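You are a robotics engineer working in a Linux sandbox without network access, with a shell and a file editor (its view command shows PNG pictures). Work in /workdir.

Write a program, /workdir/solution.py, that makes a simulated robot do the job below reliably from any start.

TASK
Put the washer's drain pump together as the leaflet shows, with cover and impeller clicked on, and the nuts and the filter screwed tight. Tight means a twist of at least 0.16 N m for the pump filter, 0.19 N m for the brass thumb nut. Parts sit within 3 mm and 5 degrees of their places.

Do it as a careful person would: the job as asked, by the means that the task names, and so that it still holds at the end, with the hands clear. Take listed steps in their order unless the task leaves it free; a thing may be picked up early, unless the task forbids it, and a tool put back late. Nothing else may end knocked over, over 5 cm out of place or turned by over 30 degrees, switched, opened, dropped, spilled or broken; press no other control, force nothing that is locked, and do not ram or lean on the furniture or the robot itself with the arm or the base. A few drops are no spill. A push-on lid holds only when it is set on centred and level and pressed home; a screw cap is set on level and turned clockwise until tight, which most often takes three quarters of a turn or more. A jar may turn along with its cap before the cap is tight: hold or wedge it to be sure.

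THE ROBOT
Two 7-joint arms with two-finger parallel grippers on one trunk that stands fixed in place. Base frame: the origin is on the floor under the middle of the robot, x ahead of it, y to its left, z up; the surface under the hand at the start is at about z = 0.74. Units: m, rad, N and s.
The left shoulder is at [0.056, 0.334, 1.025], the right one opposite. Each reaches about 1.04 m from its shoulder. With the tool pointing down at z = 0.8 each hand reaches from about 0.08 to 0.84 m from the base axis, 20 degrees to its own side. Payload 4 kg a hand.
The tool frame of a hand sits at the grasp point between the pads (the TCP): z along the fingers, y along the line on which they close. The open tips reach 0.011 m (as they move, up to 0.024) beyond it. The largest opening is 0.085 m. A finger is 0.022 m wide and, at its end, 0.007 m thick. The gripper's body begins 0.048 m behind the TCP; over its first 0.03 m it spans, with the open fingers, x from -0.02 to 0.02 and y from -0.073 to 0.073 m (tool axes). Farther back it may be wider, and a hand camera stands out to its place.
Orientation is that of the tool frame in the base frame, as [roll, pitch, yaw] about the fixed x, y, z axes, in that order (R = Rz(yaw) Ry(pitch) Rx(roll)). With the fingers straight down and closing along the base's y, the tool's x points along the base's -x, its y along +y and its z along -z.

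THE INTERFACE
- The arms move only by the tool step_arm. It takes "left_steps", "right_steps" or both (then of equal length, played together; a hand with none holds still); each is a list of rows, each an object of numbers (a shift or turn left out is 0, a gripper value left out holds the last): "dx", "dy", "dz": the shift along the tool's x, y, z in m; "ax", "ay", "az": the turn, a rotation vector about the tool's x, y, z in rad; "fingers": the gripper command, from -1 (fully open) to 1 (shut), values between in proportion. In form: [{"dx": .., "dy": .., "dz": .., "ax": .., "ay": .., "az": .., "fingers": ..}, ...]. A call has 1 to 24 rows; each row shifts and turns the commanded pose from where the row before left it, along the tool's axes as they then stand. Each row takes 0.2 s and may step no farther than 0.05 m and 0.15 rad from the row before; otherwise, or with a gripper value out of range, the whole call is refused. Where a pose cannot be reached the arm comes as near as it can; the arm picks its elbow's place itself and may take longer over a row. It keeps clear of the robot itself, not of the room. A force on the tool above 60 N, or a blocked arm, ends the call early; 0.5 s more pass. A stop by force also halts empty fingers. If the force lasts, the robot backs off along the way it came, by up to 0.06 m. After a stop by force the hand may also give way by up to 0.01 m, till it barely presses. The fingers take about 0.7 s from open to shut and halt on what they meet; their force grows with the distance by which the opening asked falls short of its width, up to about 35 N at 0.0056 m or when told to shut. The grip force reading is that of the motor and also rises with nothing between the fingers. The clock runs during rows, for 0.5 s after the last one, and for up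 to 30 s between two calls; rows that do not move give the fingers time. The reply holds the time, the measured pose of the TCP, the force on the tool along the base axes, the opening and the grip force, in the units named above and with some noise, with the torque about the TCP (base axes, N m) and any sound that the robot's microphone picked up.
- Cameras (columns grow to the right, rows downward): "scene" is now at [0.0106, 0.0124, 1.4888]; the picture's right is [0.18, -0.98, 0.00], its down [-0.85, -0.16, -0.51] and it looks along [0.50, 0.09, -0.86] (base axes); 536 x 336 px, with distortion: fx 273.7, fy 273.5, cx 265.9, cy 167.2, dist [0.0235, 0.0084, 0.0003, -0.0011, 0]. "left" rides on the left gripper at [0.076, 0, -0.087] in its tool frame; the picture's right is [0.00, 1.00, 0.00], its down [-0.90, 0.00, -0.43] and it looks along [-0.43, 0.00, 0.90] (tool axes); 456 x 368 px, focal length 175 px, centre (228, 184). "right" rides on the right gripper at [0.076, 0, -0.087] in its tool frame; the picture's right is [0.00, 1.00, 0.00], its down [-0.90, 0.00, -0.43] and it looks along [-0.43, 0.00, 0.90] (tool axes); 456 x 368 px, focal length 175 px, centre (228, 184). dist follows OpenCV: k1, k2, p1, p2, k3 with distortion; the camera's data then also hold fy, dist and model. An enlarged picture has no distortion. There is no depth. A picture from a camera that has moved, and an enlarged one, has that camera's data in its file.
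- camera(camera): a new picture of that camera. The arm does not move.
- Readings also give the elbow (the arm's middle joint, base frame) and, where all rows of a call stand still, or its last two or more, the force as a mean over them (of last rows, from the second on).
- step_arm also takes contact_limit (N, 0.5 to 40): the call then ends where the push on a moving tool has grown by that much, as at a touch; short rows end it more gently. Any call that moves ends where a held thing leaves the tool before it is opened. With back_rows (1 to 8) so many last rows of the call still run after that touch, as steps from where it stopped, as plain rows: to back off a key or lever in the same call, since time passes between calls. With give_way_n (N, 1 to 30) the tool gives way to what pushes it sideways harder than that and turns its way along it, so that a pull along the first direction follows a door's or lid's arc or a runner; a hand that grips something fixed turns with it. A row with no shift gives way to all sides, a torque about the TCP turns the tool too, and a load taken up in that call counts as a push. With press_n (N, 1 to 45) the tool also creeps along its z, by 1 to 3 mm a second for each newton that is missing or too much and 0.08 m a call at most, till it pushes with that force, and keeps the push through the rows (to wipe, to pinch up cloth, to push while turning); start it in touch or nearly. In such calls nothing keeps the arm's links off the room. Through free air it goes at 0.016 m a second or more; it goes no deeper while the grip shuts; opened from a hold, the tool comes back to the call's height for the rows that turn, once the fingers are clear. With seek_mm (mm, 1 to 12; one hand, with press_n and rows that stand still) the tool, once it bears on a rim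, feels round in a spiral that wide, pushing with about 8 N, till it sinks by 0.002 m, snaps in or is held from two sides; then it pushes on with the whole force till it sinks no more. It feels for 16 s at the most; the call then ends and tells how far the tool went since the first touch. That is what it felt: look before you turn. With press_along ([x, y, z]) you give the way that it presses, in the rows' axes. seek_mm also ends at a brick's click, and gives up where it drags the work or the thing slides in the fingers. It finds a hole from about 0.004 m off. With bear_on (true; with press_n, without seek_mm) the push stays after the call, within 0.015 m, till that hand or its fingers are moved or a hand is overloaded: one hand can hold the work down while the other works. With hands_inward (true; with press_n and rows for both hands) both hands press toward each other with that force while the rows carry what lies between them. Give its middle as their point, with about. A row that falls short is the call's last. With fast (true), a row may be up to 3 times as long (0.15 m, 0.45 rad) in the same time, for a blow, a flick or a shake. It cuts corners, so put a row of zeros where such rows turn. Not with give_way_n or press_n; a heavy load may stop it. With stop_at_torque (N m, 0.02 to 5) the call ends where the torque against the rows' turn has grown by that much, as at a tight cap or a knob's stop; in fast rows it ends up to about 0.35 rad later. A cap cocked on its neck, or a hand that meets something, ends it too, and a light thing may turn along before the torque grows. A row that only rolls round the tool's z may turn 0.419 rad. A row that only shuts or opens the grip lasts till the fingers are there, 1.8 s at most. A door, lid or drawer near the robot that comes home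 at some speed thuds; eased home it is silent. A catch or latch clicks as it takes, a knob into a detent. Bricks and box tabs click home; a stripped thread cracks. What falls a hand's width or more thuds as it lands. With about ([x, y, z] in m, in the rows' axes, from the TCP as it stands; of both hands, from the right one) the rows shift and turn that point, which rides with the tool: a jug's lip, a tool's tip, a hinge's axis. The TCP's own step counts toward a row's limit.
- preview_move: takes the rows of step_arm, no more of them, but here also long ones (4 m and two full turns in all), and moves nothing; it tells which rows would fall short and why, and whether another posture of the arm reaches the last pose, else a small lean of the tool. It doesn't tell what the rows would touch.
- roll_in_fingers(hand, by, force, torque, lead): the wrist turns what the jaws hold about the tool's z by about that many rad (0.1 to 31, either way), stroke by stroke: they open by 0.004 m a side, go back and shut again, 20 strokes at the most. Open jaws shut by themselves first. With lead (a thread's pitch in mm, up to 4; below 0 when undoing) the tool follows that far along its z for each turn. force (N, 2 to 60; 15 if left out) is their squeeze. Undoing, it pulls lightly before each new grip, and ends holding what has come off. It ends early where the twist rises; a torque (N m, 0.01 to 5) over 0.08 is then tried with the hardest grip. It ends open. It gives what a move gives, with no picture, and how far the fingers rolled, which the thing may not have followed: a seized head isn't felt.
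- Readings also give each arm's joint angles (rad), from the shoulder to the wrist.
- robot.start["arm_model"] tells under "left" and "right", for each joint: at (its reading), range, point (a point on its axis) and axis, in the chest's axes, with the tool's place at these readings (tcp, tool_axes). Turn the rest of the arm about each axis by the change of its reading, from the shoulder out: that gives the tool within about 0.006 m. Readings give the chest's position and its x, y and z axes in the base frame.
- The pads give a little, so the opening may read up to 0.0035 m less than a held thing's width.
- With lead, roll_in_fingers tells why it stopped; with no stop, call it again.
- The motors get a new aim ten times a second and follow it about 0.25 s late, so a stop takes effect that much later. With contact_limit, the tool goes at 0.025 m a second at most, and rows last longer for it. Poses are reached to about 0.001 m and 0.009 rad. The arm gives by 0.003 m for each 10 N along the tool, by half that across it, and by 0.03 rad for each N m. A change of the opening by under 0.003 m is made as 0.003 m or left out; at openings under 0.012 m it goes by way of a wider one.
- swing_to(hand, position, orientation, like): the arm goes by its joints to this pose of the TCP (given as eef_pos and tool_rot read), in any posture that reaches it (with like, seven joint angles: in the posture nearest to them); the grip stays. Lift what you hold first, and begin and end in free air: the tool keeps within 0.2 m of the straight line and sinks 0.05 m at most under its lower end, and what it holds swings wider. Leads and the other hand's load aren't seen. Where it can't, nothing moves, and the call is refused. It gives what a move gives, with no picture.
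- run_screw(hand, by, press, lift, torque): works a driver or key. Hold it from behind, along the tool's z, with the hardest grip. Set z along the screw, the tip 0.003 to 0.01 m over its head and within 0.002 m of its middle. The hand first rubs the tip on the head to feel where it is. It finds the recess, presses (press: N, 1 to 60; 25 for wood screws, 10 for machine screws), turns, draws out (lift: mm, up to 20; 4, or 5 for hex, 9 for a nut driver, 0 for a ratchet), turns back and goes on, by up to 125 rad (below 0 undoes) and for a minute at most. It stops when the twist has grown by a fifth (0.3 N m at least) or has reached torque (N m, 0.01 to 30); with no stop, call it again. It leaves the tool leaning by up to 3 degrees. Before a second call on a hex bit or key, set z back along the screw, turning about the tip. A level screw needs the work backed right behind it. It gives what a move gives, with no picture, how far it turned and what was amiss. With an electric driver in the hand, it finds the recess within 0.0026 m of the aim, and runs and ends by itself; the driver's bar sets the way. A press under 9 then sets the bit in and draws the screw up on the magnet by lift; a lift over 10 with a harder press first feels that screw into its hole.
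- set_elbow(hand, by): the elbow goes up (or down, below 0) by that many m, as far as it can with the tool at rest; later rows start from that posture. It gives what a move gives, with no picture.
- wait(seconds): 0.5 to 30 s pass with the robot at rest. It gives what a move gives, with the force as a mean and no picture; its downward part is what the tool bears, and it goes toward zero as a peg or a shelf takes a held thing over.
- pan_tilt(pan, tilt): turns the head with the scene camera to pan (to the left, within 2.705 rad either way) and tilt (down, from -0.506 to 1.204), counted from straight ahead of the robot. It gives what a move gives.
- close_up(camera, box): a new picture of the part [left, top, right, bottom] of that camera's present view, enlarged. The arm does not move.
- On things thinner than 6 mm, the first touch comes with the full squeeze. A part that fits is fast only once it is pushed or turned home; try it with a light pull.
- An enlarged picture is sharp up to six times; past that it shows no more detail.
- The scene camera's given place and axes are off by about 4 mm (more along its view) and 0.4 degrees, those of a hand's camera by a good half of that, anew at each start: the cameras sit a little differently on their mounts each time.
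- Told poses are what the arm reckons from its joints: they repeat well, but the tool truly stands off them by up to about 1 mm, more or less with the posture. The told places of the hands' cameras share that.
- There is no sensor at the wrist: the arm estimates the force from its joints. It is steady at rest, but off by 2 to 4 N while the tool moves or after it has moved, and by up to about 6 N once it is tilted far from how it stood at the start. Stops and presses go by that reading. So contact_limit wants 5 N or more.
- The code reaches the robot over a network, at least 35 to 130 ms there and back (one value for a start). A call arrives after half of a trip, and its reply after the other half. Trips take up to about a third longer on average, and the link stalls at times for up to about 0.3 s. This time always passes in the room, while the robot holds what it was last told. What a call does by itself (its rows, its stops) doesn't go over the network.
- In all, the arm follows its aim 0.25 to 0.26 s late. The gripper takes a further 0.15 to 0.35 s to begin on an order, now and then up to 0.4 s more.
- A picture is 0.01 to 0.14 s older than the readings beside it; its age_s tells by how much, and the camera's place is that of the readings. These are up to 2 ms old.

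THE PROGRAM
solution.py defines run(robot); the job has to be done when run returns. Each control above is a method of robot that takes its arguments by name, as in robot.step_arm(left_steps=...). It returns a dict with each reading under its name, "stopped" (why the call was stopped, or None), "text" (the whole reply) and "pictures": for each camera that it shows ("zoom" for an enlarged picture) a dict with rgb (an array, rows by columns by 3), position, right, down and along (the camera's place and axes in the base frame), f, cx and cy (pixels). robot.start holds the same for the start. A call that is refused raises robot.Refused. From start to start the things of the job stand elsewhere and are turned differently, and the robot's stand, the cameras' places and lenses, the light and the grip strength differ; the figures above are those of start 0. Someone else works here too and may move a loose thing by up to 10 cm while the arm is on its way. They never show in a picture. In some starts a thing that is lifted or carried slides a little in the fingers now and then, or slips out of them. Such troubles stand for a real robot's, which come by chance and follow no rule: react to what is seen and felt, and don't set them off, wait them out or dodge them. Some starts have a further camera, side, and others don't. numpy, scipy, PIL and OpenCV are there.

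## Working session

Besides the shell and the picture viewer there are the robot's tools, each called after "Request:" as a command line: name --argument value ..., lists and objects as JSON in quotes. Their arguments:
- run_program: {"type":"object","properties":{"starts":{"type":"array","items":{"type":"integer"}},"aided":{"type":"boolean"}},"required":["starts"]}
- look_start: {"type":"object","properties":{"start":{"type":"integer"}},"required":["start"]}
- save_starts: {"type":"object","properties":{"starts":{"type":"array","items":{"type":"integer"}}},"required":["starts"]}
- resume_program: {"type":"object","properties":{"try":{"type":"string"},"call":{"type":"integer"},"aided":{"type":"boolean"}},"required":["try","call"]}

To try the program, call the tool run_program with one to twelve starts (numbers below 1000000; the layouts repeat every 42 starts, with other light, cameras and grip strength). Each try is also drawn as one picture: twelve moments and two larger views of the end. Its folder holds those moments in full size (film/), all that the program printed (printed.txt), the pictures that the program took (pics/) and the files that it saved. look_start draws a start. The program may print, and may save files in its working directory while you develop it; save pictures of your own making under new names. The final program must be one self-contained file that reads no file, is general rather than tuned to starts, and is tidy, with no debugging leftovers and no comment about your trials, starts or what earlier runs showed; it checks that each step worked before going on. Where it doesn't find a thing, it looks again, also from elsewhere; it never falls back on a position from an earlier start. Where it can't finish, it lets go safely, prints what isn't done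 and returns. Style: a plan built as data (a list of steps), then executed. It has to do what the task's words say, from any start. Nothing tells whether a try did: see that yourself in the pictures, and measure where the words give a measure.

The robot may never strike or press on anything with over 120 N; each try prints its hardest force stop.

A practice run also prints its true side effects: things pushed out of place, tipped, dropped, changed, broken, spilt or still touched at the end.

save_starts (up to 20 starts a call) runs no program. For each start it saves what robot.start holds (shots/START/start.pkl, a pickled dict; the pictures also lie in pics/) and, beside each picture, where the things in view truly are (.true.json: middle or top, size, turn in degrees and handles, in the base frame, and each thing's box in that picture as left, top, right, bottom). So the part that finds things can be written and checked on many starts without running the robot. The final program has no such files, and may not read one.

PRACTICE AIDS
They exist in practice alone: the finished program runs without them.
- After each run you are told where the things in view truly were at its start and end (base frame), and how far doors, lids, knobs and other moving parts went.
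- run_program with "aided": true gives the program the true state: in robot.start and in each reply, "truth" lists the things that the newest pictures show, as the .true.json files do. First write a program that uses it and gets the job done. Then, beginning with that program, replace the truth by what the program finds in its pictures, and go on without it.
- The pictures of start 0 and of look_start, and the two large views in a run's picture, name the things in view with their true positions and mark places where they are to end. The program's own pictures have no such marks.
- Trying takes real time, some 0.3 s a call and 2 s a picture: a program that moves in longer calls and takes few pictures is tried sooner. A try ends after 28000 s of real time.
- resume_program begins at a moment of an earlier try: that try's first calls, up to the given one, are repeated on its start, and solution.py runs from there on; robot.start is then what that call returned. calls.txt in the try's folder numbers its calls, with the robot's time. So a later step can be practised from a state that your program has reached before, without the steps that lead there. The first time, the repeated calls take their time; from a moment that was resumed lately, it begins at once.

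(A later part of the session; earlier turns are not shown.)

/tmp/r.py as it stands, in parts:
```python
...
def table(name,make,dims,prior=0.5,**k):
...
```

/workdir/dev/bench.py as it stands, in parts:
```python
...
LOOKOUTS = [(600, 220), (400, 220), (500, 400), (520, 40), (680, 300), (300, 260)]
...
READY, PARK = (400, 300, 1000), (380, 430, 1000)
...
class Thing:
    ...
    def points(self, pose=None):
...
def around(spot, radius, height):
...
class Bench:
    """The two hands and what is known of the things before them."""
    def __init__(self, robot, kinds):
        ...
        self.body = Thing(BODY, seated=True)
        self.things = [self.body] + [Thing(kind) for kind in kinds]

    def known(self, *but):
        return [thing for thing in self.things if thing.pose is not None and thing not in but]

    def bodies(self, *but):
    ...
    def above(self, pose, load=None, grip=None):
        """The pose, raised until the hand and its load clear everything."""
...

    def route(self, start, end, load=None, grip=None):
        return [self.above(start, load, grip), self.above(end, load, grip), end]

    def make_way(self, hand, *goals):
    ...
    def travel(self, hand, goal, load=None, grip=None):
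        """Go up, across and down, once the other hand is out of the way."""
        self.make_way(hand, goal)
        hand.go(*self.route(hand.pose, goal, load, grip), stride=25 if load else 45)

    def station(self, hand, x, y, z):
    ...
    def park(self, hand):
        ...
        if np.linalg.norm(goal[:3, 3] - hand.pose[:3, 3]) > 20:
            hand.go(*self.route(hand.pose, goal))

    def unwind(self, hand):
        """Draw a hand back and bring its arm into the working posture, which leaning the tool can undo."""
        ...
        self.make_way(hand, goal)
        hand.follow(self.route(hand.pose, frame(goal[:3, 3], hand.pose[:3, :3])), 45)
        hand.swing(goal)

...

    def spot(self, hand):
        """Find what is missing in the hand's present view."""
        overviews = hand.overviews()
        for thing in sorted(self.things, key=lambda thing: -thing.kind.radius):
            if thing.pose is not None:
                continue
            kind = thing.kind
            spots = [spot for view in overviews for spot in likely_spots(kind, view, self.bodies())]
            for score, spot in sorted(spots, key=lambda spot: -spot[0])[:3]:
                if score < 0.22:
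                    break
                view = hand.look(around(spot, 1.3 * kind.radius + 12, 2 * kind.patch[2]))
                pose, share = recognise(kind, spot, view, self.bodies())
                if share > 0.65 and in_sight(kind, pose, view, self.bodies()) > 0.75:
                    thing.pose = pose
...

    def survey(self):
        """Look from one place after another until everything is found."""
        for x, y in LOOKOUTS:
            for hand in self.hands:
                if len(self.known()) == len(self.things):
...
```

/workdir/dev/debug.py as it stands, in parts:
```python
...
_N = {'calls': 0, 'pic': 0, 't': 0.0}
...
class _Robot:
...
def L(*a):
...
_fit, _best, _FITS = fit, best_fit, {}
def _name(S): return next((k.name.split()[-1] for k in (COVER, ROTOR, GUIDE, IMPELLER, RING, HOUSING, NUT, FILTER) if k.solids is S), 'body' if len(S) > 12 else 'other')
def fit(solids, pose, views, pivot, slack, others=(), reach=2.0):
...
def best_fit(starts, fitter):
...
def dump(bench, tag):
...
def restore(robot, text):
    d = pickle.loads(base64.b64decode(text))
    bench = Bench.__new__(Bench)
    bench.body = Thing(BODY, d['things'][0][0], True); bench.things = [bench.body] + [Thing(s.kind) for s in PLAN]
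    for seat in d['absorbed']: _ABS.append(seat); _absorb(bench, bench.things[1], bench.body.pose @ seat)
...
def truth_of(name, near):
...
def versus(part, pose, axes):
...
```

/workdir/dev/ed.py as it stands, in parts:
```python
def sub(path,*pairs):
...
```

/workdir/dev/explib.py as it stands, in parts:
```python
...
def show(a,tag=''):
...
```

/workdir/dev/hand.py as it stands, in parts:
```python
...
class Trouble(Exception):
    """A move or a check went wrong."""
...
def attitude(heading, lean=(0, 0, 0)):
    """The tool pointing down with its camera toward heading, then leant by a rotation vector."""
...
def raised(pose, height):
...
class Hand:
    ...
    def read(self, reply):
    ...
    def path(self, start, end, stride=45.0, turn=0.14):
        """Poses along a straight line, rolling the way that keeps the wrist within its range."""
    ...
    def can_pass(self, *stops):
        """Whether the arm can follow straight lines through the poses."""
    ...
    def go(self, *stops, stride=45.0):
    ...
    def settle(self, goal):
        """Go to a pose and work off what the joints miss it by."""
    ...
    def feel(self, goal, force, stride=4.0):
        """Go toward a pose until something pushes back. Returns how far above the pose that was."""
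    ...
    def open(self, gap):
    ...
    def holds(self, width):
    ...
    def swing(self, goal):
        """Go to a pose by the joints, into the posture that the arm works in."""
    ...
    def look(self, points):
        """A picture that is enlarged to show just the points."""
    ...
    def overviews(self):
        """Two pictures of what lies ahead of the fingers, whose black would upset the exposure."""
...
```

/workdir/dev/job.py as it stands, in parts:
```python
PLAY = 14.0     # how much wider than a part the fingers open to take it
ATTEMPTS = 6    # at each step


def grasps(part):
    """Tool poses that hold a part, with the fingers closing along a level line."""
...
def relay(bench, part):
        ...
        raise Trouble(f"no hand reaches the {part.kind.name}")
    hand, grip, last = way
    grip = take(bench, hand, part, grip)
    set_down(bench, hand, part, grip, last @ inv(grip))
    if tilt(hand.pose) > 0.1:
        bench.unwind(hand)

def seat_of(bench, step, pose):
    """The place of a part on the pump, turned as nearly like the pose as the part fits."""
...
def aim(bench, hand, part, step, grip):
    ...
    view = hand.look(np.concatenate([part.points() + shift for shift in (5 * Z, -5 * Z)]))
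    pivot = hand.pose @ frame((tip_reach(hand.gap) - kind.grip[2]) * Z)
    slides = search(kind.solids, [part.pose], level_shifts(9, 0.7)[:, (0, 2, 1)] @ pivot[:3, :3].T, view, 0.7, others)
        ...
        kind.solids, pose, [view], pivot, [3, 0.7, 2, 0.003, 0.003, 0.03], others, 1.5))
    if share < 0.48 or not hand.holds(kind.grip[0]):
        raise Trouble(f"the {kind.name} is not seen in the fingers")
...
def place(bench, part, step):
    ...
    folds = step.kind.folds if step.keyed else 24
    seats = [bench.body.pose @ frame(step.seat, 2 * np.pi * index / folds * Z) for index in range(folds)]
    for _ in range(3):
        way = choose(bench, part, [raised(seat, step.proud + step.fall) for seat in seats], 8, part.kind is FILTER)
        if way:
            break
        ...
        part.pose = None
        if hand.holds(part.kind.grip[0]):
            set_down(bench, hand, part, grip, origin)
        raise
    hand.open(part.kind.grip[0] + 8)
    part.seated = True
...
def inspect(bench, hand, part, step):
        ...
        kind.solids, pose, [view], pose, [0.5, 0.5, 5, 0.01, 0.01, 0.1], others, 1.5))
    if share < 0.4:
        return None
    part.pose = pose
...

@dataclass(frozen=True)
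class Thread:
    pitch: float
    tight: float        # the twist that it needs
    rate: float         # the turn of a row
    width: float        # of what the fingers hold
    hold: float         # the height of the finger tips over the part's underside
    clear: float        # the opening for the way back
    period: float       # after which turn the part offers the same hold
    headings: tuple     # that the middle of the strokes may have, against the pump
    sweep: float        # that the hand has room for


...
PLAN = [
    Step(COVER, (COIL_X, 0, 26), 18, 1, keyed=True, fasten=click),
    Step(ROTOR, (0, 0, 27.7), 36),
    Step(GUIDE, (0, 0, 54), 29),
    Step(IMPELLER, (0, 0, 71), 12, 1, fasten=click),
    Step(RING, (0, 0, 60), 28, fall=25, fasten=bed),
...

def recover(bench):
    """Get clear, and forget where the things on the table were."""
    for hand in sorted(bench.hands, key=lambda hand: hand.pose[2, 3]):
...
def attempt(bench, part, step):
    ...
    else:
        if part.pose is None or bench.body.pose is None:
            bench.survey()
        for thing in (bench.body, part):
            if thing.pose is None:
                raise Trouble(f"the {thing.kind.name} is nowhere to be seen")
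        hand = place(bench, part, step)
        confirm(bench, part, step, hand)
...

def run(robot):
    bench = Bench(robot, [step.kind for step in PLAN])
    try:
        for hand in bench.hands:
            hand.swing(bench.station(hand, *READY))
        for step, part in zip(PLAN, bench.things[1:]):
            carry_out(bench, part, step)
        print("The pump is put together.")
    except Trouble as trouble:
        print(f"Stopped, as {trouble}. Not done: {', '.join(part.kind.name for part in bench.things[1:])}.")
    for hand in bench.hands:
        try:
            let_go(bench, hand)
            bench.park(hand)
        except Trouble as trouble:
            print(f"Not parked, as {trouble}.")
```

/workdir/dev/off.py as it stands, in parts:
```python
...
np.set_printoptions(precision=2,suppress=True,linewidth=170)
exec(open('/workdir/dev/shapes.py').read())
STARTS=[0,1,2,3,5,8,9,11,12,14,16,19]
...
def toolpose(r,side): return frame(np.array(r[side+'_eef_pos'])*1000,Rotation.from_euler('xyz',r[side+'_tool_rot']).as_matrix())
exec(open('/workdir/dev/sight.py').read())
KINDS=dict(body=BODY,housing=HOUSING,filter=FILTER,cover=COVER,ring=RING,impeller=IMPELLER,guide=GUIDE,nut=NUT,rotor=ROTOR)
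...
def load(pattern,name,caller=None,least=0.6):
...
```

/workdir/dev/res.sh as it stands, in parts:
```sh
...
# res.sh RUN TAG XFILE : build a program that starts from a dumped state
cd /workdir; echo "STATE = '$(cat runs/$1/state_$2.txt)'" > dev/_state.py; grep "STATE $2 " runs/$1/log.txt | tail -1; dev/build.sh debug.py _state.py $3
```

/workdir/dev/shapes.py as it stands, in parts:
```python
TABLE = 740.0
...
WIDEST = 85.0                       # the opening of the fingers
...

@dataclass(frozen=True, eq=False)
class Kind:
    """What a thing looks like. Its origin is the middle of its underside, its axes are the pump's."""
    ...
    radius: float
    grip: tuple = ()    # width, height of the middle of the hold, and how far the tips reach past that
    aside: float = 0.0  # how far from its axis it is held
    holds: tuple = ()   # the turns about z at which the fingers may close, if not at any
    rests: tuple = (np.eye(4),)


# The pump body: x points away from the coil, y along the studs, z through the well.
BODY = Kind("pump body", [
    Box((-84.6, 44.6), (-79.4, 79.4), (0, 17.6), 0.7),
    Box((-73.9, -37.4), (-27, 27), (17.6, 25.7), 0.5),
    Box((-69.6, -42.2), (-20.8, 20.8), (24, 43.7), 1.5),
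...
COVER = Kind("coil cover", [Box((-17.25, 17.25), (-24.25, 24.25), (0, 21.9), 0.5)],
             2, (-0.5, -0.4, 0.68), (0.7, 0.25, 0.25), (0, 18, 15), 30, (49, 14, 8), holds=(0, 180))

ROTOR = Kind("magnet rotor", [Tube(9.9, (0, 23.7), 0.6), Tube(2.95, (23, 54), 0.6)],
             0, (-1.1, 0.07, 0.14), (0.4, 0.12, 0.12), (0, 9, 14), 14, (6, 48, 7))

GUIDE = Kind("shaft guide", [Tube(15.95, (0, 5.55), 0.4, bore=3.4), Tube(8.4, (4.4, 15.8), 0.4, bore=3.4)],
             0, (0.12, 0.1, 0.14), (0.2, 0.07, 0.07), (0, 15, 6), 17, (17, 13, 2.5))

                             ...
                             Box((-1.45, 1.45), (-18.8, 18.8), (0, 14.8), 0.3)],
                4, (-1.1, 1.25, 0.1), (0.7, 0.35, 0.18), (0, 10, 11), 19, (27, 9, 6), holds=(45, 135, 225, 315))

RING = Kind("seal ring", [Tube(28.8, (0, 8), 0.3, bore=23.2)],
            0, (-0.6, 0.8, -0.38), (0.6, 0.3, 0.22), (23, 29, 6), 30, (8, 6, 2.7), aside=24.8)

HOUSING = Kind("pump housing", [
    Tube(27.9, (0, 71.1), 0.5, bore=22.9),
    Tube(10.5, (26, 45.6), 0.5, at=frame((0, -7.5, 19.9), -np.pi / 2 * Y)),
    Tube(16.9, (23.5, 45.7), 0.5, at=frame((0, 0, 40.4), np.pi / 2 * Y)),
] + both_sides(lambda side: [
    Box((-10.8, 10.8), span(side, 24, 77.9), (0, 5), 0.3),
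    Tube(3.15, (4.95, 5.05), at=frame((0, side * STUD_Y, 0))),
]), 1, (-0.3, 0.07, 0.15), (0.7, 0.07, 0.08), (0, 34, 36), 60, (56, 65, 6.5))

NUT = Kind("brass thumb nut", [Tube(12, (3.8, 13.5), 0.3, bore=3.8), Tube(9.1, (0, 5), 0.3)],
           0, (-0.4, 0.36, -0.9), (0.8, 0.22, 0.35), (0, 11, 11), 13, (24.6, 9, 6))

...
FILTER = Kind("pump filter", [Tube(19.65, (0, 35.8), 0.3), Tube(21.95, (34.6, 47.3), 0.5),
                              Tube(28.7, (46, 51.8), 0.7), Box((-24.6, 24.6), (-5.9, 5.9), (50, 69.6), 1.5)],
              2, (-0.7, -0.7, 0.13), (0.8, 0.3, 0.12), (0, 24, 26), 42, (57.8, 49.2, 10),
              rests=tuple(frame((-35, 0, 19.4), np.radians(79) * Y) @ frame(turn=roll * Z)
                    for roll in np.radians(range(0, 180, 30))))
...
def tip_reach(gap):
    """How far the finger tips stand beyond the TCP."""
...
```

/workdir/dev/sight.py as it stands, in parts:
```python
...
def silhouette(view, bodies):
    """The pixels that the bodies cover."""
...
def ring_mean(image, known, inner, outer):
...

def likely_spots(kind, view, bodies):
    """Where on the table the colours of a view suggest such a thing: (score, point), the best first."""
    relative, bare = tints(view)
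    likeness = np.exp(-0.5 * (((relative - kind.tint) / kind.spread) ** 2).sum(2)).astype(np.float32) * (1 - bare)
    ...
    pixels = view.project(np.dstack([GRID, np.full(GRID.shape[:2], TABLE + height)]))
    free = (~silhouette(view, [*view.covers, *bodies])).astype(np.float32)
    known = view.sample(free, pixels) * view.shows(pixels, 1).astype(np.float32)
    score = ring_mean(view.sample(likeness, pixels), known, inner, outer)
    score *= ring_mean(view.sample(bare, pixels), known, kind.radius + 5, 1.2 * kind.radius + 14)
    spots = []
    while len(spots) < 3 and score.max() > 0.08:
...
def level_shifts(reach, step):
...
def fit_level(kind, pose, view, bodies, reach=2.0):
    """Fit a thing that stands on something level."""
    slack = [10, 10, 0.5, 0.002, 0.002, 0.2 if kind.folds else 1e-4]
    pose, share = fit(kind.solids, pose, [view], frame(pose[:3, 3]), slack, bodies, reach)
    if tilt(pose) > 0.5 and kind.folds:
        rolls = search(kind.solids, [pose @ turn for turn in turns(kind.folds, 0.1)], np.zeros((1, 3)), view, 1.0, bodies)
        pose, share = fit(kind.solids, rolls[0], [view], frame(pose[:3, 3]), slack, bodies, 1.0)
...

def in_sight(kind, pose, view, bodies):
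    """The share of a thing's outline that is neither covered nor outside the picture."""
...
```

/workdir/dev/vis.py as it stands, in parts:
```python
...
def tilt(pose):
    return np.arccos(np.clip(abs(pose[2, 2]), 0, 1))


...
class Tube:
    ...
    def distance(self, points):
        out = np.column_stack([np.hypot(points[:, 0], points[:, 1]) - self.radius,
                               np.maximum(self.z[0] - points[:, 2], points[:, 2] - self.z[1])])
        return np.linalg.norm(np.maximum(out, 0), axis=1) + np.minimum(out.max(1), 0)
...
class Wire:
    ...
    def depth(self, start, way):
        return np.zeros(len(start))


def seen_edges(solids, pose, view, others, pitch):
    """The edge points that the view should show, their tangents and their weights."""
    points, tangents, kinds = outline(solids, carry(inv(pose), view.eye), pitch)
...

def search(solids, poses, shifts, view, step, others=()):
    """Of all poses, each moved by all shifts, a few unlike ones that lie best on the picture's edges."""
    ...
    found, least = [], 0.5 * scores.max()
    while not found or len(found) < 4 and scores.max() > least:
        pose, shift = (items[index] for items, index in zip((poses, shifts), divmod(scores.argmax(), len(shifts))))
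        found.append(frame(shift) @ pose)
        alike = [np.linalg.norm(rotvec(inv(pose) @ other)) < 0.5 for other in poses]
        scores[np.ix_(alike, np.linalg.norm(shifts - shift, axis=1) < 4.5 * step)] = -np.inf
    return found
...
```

View /tmp/m.png

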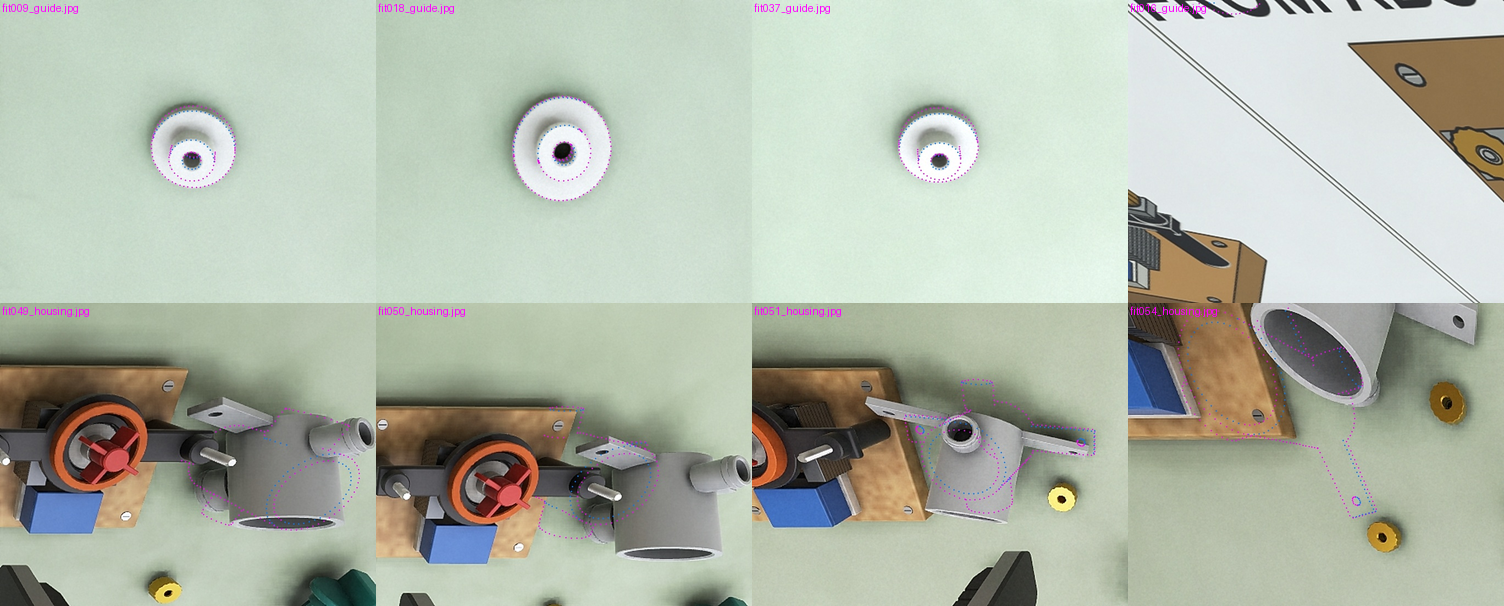

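```bash
cd /workdir/dev; cp -r . ../dev_bak_027; cat > /tmp/e.py <<'E'
exec(open('/workdir/dev/ed.py').read())
sub('vis.py','''    return np.arccos(np.clip(abs(pose[2, 2]), 0, 1))
''','''    """How far a thing is from standing upright."""
    return np.arccos(np.clip(pose[2, 2], -1, 1))


def slant(pose):
    """How far the tool is from pointing down."""
    return np.pi - tilt(pose)
''',
'''        out = np.column_stack([np.hypot(points[:, 0], points[:, 1]) - self.radius,
''','''        radius = np.hypot(points[:, 0], points[:, 1])
        out = np.column_stack([np.maximum(radius - self.radius, self.bore - radius if self.bore else -np.inf),
''',
'''        return np.zeros(len(start))
''','''        return np.zeros(len(start))

    def distance(self, points):
        return np.full(len(points), np.inf)
''',
"def search(solids, poses, shifts, view, step, others=()):","def search(solids, poses, shifts, view, step, others=(), count=4):",
"len(found) < 4 and","len(found) < count and",
"        alike = [np.linalg.norm(rotvec(inv(pose) @ other)) < 0.5 for other in poses]\n",
"        alike = (np.array(poses)[:, :3, :3] * pose[:3, :3]).sum((1, 2)) > 1 + 2 * np.cos(0.5)\n")
sub('shapes.py','''@dataclass(frozen=True, eq=False)
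class Kind:''','''@dataclass(frozen=True)
class Hold:
    """A way to grip a thing across its axis."""
    width: float
    height: float       # of the middle of the hold
    past: float         # how far the finger tips reach past that
    turns: tuple = ()   # about z, at which the fingers may close, if not at any
    aside: float = 0.0  # how far from the axis it is


@dataclass(frozen=True, eq=False)
class Kind:''',
'''    grip: tuple = ()    # width, height of the middle of the hold, and how far the tips reach past that
    aside: float = 0.0  # how far from its axis it is held
    holds: tuple = ()   # the turns about z at which the fingers may close, if not at any
    rests: tuple = (np.eye(4),)
''','''    holds: tuple = ()   # the first is for fitting it, all are for setting it upright
    rests: tuple = (np.eye(4),)
    clarity: float = 1.0    # how well its edges show
''',
"30, (49, 14, 8), holds=(0, 180))","30,\n             (Hold(49, 14, 8, (0, 180)), Hold(49, 11, 8, (0, 180)), Hold(35, 11, 8, (90, 270))))",
"14, (6, 48, 7))","14, (Hold(6, 48, 7), Hold(20, 13, 7)))",
"17, (17, 13, 2.5))","17,\n             (Hold(17, 13, 2.5), Hold(17, 11, 7), Hold(32, 3, 7)), clarity=0.75)",
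"19, (27, 9, 6), holds=(45, 135, 225, 315))","19,\n                (Hold(27, 9, 6, (45, 135, 225, 315)),))",
"30, (8, 6, 2.7), aside=24.8)","30, (Hold(8, 6, 2.7, aside=24.8),))",
"60, (56, 65, 6.5))","60,\n    (Hold(56, 65, 6.5), Hold(56, 62, 13), Hold(56, 45, 13), Hold(56, 20, 13)))",
"13, (24.6, 9, 6))","13, (Hold(24.6, 9, 6),))",
"42, (57.8, 49.2, 10),","42, (Hold(57.8, 49.2, 10),),")
sub('sight.py',"0.2 if kind.folds else 1e-4]","0.2 if kind.folds or tilt(pose) > 0.3 else 1e-4]",
"    if tilt(pose) > 0.5 and kind.folds:\n","    if len(kind.rests) > 1:\n",
'''def likely_spots(kind, view, bodies):
    """Where on the table the colours of a view suggest such a thing: (score, point), the best first."""
''','''def likely_spots(kind, view, bodies, crowded=0.0):
    """Where the colours of a view suggest such a thing: (score, point), the best first.

    crowded tells how much a place counts that is on or next to something else.
    """
''',
'''    free = (~silhouette(view, [*view.covers, *bodies])).astype(np.float32)
    known = view.sample(free, pixels) * view.shows(pixels, 1).astype(np.float32)
''','''    likeness *= np.where(silhouette(view, bodies), crowded, 1).astype(np.float32)
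    free = (~silhouette(view, view.covers if crowded else [*view.covers, *bodies])).astype(np.float32)
    known = view.sample(free, pixels) * view.shows(pixels, 1).astype(np.float32)
''',
'''    score *= ring_mean(view.sample(bare, pixels), known, kind.radius + 5, 1.2 * kind.radius + 14)
''','''    score *= np.maximum(ring_mean(view.sample(bare, pixels), known, kind.radius + 5, 1.2 * kind.radius + 14), crowded)
''','''def in_sight(''','''def resting(kind, turn, spot):
    """The pose of a thing that is so turned, with its middle over the spot and its lowest point level with it."""
    lowest = carry(turn, skin(tuple(kind.solids)))[:, 2].min()
    return frame(np.subtract(spot, (*carry(turn, kind.patch[2] * Z)[:2], lowest))) @ turn


def recognise_fallen(kind, spots, views, bodies):
    """The pose of a thing that lies any way up near one of the spots, and the share of its edges that the views show."""
    size = np.linalg.norm(skin(tuple(kind.solids)) - kind.patch[2] * Z, axis=1).max()
    step = 0.08 * size
    tumbles = [frame(turn=way * Z) @ frame(turn=slope * Y) @ turn for slope in np.linspace(0, np.pi, 13)
               for way in np.linspace(0, 2 * np.pi, max(1, round(24 * np.sin(slope))), False)
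               for turn in turns(kind.folds, 0.26)]
    shifts = level_shifts(20 + 0.3 * size, step)
    starts = [pose for spot in spots for pose in search(
        kind.solids, [resting(kind, turn, spot) for turn in tumbles], shifts, views[0], step, bodies, 12)]

    def refine(pose):
        for reach in (2 * step, 1.5):
            pivot = frame(carry(pose, kind.patch[2] * Z))
            pose, share = fit(kind.solids, pose, views, pivot, [size / 3] * 3 + [0.3] * 3, bodies, reach)
        return pose, share

    def evidence(found):
        return (found[1] - 0.5 * kind.clarity) * sum(seen_edges(kind.solids, found[0], view, bodies, 1.0)[2].sum()
                                                     for view in views)
    return max(map(refine, starts), key=evidence)


def in_sight(''')
sub('bench.py','''        self.things = [self.body] + [Thing(kind) for kind in kinds]
''','''        self.things = [self.body] + [Thing(kind) for kind in kinds]
        self.overviews = []
        self.doubted = set()    # the kinds that may have fallen over
''','''    def route(self, start, end, load=None, grip=None):
        return [self.above(start, load, grip), self.above(end, load, grip), end]
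''','''    def route(self, hand, start, end, load=None, grip=None):
        """Poses that lead up, across and down, high enough for a hand that turns on its way."""
        tops = [self.above(pose, load, grip) for pose in (start, end)]
        more = max((self.above(pose, load, grip) - pose)[2, 3] for pose in hand.path(*tops, 1000, 0.4))
        return [*(raised(pose, more) for pose in tops), end]
''',"self.route(hand.pose, goal, load, grip)","self.route(hand, hand.pose, goal, load, grip)",
"self.route(hand.pose, goal))","self.route(hand, hand.pose, goal))","self.route(hand.pose, frame(","self.route(hand, hand.pose, frame(",
'''        overviews = hand.overviews()
''','''        overviews = hand.overviews()
        self.overviews += overviews
''',
'''            spots = [spot for view in overviews for spot in likely_spots(kind, view, self.bodies())]
            for score, spot in sorted(spots, key=lambda spot: -spot[0])[:3]:
                if score < 0.22:
                    break
''','''            for spot in self.candidates(kind, overviews, 0.22)[:3]:
''',"if share > 0.65 and in_sight","if share > 0.65 * kind.clarity and in_sight",
'''    def spot(self, hand):''','''    def candidates(self, kind, views, least, crowded=0.0):
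        """The spots that look like such a thing, the likeliest first, short of the leaflet."""
        line = np.inf if self.body.pose is None else self.body.pose[0, 3] + 220
        spots = [spot for view in views for spot in likely_spots(kind, view, self.bodies(), crowded)]
        return [spot for score, spot in sorted(spots, key=lambda spot: -spot[0]) if score > least and spot[0] < line]

    def spot(self, hand):''',
'''        for x, y in LOOKOUTS:
''','''        self.overviews = []
        for x, y in LOOKOUTS:
''')
s=open('/workdir/dev/bench.py').read().rstrip()+'''

    def examine(self, part, spot):
        """Find how a part lies near a spot, whichever way up, from two close views. Returns whether it is there."""
        kind, others = part.kind, self.bodies(part)
        pairs = [(hand, [raised(self.above(frame(spot) @ attitude(heading) @ frame((-70, side, 0)), part), 25)
                         for side in (-50, 50)]) for hand in self.hands for heading in np.radians(range(0, 360, 30))]
        hand, poses = min(pairs, key=lambda pair: max(map(pair[0].strain, pair[1])))
        hand.open(WIDEST)
        views = []
        for pose in poses:
            self.travel(hand, pose)
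            views.append(hand.look(around(spot, 1.3 * kind.radius + 35, 70)))
        views.sort(key=lambda view: hidden(around(spot, kind.radius, 20), view.eye, others).sum())
        on_board = BOARD.distance(carry(inv(self.body.pose), [spot]))[0] < 20
        pose, share = recognise_fallen(kind, [spot + level * Z for level in (LEDGES if on_board else [0])], views, others)
        if share < 0.6 * kind.clarity or max(in_sight(kind, pose, view, others) for view in views) < 0.6:
            return False
        upright = resting(kind, frame(turn=yaw(pose) * Z), (*carry(pose, kind.patch[2] * Z)[:2], TABLE))
        part.pose = upright if tilt(pose) < 0.12 and abs(pose[2, 3] - TABLE) < 5 else pose
        return True

    def hunt(self, part):
        """Look for a part that may have fallen: where it was last seen, then wherever its colours show."""
        spots = [] if part.pose is None else [np.array([*carry(part.pose, part.kind.patch[2] * Z)[:2], TABLE])]
        part.pose = None
        for spot in self.candidates(part.kind, self.overviews, 0.08, 0.4):
            if all(np.linalg.norm(spot - other) > 25 for other in spots):
                spots.append(spot)
        any(self.examine(part, spot) for spot in spots[:8])
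'''
open('/workdir/dev/bench.py','w').write(s)
sub('shapes.py','''BODY = Kind("pump body", [
    Box((-84.6, 44.6), (-79.4, 79.4), (0, 17.6), 0.7),
''','''BOARD = Box((-84.6, 44.6), (-79.4, 79.4), (0, 17.6), 0.7)
LEDGES = (0, 18, 45, 62)    # the heights at which something can come to rest there
BODY = Kind("pump body", [
    BOARD,
''')
s=open('/workdir/dev/job.py').read()
a=s.index('def grasps('); b=s.index('def seat_of(')
s=s[:a]+'''def grasps(part, holds):
    """The holds, each with the tool poses that take it from above."""
    level = np.arctan2(part.pose[2, 1], part.pose[2, 0]) if tilt(part.pose) > 0.05 else 0.0
    for hold in holds:
        for turn in np.radians(hold.turns) if hold.turns else level + np.radians(range(0, 360, 15)):
            axial = part.pose @ frame(hold.height * Z) @ attitude(turn)
            if abs(axial[2, 1]) > 0.4:
                continue
            down = np.arctan2(-axial[2, 0], -axial[2, 2])
            for pitch in {0.0, *(down + np.radians([0, 12, -12, 24, -24, 36, -36, 48, -48])).round(2)}:
                pose = axial @ frame(turn=pitch * Y)
                yield hold, pose @ frame((0, hold.aside, hold.past - 5 * slant(pose) - tip_reach(hold.width)))


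def hover(pose, height):
    """The tool raised as nearly upward as keeps a part midway between the fingers."""
    return frame(height * unit(Z - pose[2, 1] * pose[:3, 1])) @ pose


def ease(bench, hand, part, pose, gap, grip=None):
    """How easy a tool pose is for a hand, the higher the better; None if it won't do."""
    if slant(pose) > 1.25:
        return None
    strain = max(hand.strain(pose), hand.strain(bench.above(pose, part, grip)))
    if strain > 1:
        return None
    room = bench.room(pose, gap, part)
    return None if room < 0.5 else min(room, 8) / 4 - 2 * strain ** 3 - 2 * slant(pose) - 2 * abs(pose[2, 1])


def snags(bench, part, hold, pose):
    """Whether the fingers would meet something, the part itself included, before they hold it."""
    others = [thing for thing in bench.things if thing is not part]
    return (min(bench.room(hover(pose, height), hold.width + PLAY) for height in (0, 12, 24, 36)) < 0.5
            or bench.room(pose, hold.width + 3, *others) < 0)


def choose(bench, part, holds, goals, play, leaning):
    """The easiest way to bring a part to one of the goals of a grip: the hand, its hold and grip, and its last pose."""
    ways = []
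    for hold, pose in grasps(part, holds):
        grip = inv(part.pose) @ pose
        if not leaning and slant(grip) > 0.05 or tilt(part.pose) > 0.1 and snags(bench, part, hold, pose):
            continue
        for hand in bench.hands:
            taking = ease(bench, hand, part, pose, hold.width + PLAY, grip)
            for goal in goals(grip) if taking is not None else ():
                placing = ease(bench, hand, part, goal @ grip, hold.width + play, grip)
                if placing is not None:
                    ways.append((taking + placing, hand, hold, grip, goal @ grip))
    for _, hand, hold, grip, last in sorted(ways, key=lambda way: -way[0])[:25]:
        pick = part.pose @ grip
        bench.make_way(hand, pick, last)
        if hand.can_pass(*bench.route(hand, hand.pose, pick), *bench.route(hand, pick, last, part, grip)):
            return hand, hold, grip, last
    return None


def take(bench, hand, part, hold, grip):
    """Look at a part from close by and grip it. Returns the tool's pose in the part's frame."""
    kind, others = part.kind, bench.bodies(part)
    height = part.points()[:, 2].max() + 12 - carry(part.pose @ grip, tip_reach(hold.width) * Z)[2]
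    hand.open(hold.width + PLAY)
    bench.travel(hand, hover(part.pose @ grip, height))
    view = hand.look(np.concatenate([part.points() + shift for shift in (8 * X, -8 * X, 8 * Y, -8 * Y)]))
    starts = search(kind.solids, [part.pose], level_shifts(8, 1.0), view, 1.0, others)
    pose, share = best_fit(starts, lambda pose: fit_level(kind, pose, view, others))
    if share < 0.5 * kind.clarity:
        part.pose = None
        raise Trouble(f"the {kind.name} is not where it was")
    if len(kind.rests) > 1:
        grip = frame(turn=-yaw(inv(part.pose) @ pose) * Z) @ grip
    part.pose = pose
    hand.settle(hover(pose @ grip, height))
    if hand.feel(pose @ grip, 8) > 2:
        raise Trouble(f"the fingers met something beside the {kind.name}")
    hand.settle(pose @ grip)
    hand.open(0)
    if not hand.holds(hold.width):
        raise Trouble(f"the fingers missed the {kind.name}")
    return inv(pose) @ hand.pose


def set_down(bench, hand, part, grip, goal):
    bench.travel(hand, raised(goal, 15) @ grip, part, grip)
    hand.feel(raised(goal, -3) @ grip, 6)
    part.pose = goal
    hand.open(hand.gap + PLAY)
    hand.go(bench.above(hover(hand.pose, 30)))


def free_spot(bench, part):
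    """A place on the table that is clear of the other things and within good reach."""
    others = np.concatenate([thing.points()[::4, :2] for thing in bench.known(part)])

    def merit(spot):
        free = np.linalg.norm(others - spot, axis=1).min() - part.kind.radius
        return min(free, 50) - 0.1 * np.linalg.norm(np.subtract(spot, (470, 0.5 * bench.body.pose[1, 3])))
    return np.array([*max(((x, y) for x in range(380, 521, 35) for y in range(-180, 301, 30)), key=merit), TABLE])


def relay(bench, part):
    """Put a part down where the hands reach it well, and as nearly upright as they can."""
    spot, lying = free_spot(bench, part), np.degrees(tilt(part.pose))
    for slope, fall in [stage for stage in RIGHTING if stage[0] < lying - 25] + [(lying, 0)]:
        def goals(grip):
            square = frame(turn=np.arctan2(grip[0, 1], grip[1, 1]) * Z)
            return [resting(part.kind, frame(turn=angle * Z) @ frame(turn=side * Y) @ square, spot + fall * Z)
                    for angle in np.radians(range(0, 360, 30)) for side in np.radians(list({slope, -slope}))]
        way = choose(bench, part, part.kind.holds[:1 if lying < 5 else None], goals, PLAY, True)
        if way:
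            break
    else:
        raise Trouble(f"no hand reaches the {part.kind.name}")
    hand, hold, grip, last = way
    grip = take(bench, hand, part, hold, grip)
    set_down(bench, hand, part, grip, last @ inv(grip))
    if slant(hand.pose) > 0.1:
        bench.unwind(hand)
    if slope > 5 or fall:
        bench.doubted.add(part.kind)


def locate(bench, part):
    """Make sure that the places of the pump and of a part are known."""
    if part.pose is None or bench.body.pose is None:
        bench.survey()
    if bench.body.pose is None:
        raise Trouble("the pump body is nowhere to be seen")
    if part.pose is None or part.kind in bench.doubted:
        bench.hunt(part)
    if part.pose is None:
        raise Trouble(f"the {part.kind.name} is nowhere to be seen")


'''+s[b:]
s=s.replace('ATTEMPTS = 6    # at each step\n','''ATTEMPTS = 6    # at each step
# How a fallen part may be let go, the best first: its tilt in degrees, and its height over the table.
RIGHTING = [(0, 0), (0, 8), (20, 0), (20, 8), (20, 18), (90, 0), (90, 8), (70, 18)]
''')
open('/workdir/dev/job.py','w').write(s)
sub('job.py',"tip_reach(hand.gap) - kind.grip[2]","tip_reach(hand.gap) - kind.holds[0].past",
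"if share < 0.48 or not hand.holds(kind.grip[0])","if share < 0.48 * kind.clarity or not hand.holds(kind.holds[0].width)",
"    if share < 0.4:\n        return None","    if share < 0.4 * kind.clarity:\n        return None",
'''    seats = [bench.body.pose @ frame(step.seat, 2 * np.pi * index / folds * Z) for index in range(folds)]
    for _ in range(3):
        way = choose(bench, part, [raised(seat, step.proud + step.fall) for seat in seats], 8, part.kind is FILTER)
''','''
    def goals(grip):
        return [raised(bench.body.pose, step.proud + step.fall) @ frame(step.seat, 2 * np.pi * index / folds * Z)
                for index in range(folds)]
    for _ in range(5):
        locate(bench, part)
        way = choose(bench, part, part.kind.holds[:1], goals, 8, part.kind is FILTER)
''','''    hand, grip, last = way
    grip = take(bench, hand, part, grip)
    origin''','''    hand, hold, grip, last = way
    grip = take(bench, hand, part, hold, grip)
    origin''',"if hand.holds(part.kind.grip[0]):","if hand.holds(hold.width):","hand.open(part.kind.grip[0] + 8)","hand.open(hold.width + 8)",
'''        if part.pose is None or bench.body.pose is None:
            bench.survey()
        for thing in (bench.body, part):
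            if thing.pose is None:
                raise Trouble(f"the {thing.kind.name} is nowhere to be seen")
        hand = place''','''        hand = place''',"        if tilt(hand.pose) > 0.1:","        if slant(hand.pose) > 0.1:",
'''            recover(bench)
''','''            bench.doubted.add(part.kind)
            recover(bench)
''')
sub('debug.py',"    bench = Bench.__new__(Bench)\n","    bench = Bench.__new__(Bench); bench.overviews, bench.doubted = [], set()\n")
open('/workdir/dev/debug.py','a').write('''
_fallen = recognise_fallen
def recognise_fallen(kind, spots, views, bodies):
    t0 = time.process_time(); pose, share = _fallen(kind, spots, views, bodies); _FITS.clear(); _N['pic'] += 1; name = kind.name.split()[-1]
    t = truth_of(kind.name, spots[0])
    L(f"   fallen{_N['pic']} {name} share {share:.2f} spot {spots[0][:2]} x{len(spots)} at {pose[:3,3]-(0,0,740)} tilt {np.degrees(tilt(pose)):.0f} true-fit {versus(Thing(kind), pose, np.eye(4))} {time.process_time() - t0:.0f}s")
    ims = []
    for v in views:
        im = cv2.resize(v.rgb.astype(np.uint8), None, fx=1.5, fy=1.5, interpolation=cv2.INTER_CUBIC)
        pts, _, w = seen_edges(kind.solids, pose, v, bodies, max(0.8, 5 / v.scale_at(pose[:3, 3])))
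        for (a, b), k in zip((v.project(pts) + 0.5) * 1.5 - 0.5, w): cv2.circle(im, (int(round(a)), int(round(b))), 1, (255, 0, 255) if k == 1 else (0, 120, 255), -1)
        ims.append(im)
    cv2.imwrite(f"fallen{_N['pic']:03d}_{name}.jpg", ims[0][..., ::-1]); cv2.imwrite(f"fallen{_N['pic']:03d}b_{name}.jpg", ims[1][..., ::-1])
    pickle.dump(dict(name=name, pose=pose, share=share, spots=spots, truth=t, others=[(_name(S), p) for S, p in bodies], absorbed=list(_ABS),
        views=[dict(png=cv2.imencode('.png', v.rgb.astype(np.uint8))[1], cam=v.pose, f=v.f, centre=v.centre, tool=v.covers[0][1]) for v in views]), open(f"fallen{_N['pic']:03d}.pkl", 'wb'))
    return pose, share
_choose = choose
def choose(bench, part, holds, goals, play, leaning):
    t0 = time.process_time(); way = _choose(bench, part, holds, goals, play, leaning)
    L(f"   choose {part.kind.name} tilt {np.degrees(tilt(part.pose)):.0f}", way and f"{way[0].side} {way[1].width} slant {np.degrees(slant(part.pose @ way[2])):.0f} -> {np.degrees(slant(way[3])):.0f} goal tilt {np.degrees(tilt(way[3] @ inv(way[2]))):.0f}", f"{time.process_time() - t0:.0f}s")
    return way
''')
open('/workdir/dev/x5.py','w').write('''def run(robot):
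    """Drop each part on purpose, then find it and set it upright."""
    robot = _Robot(robot); bench = Bench(robot, [s.kind for s in PLAN])
    for hand in bench.hands: hand.swing(bench.station(hand, *READY))
    bench.survey(); rng = np.random.default_rng(int(bench.things[1].pose[0, 3]))
    for part in [bench.things[i] for i in ORDER]:
        try:
            locate(bench, part); spot = free_spot(bench, part); lean = rng.uniform(*LEAN) * rng.choice([-1, 1])
            def goals(grip): return [frame(spot + 90 * Z, a * Z) @ frame(turn=np.radians(lean) * Y) @ frame(turn=np.arctan2(grip[0, 1], grip[1, 1]) * Z) for a in np.radians(range(0, 360, 30))]
            way = choose(bench, part, part.kind.holds[:1], goals, PLAY, True)
            if not way: L('no way to drop'); continue
            hand, hold, grip, last = way; grip = take(bench, hand, part, hold, grip); bench.travel(hand, last, part, grip); hand.open(hold.width + 25)
        except Trouble as e: L('>> while dropping', e)
        L('== DROPPED', part.kind.name); bench.doubted.add(part.kind); part.pose = None; recover(bench); log = []
        for _ in range(5):
            try:
                locate(bench, part); log.append(round(np.degrees(tilt(part.pose))))
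                if tilt(part.pose) < 0.05: break
                relay(bench, part)
            except Trouble as e:
                L('>>', e); log.append(str(e)[:28]); recover(bench)
                if 'nowhere' in str(e): break
        _print(part.kind.name, log); L('== RESULT', part.kind.name, log)
        if part.pose is None: bench.things = [t if t is not part else Thing(part.kind, frame((0, 2000, 0)), True) for t in bench.things]
    for hand in bench.hands: bench.park(hand)
ORDER, LEAN = [1, 2, 3, 4, 7, 6], (65, 105)
''')
E
python3 /tmp/e.py; ./build.sh debug.py x1.py x5.py; cat > /tmp/t3.py <<'E'
exec(open('/workdir/dev/off.py').read())
V=load('/workdir/runs/027_start8/fit05[01].pkl','housing',None,0)[::-1]
t=time.time(); p,s=recognise_fallen(HOUSING,[np.array([580,-90,740.])],V,V[0].known); print(s,carry(p,36*Z),np.degrees(tilt(p)),time.time()-t)
E
python3 /tmp/t3.py
```

```text
1579 ../solution.py
0.7625959549161799 [572.76 -82.12 781.93] 53.916758157217465 21.53346347808838
```

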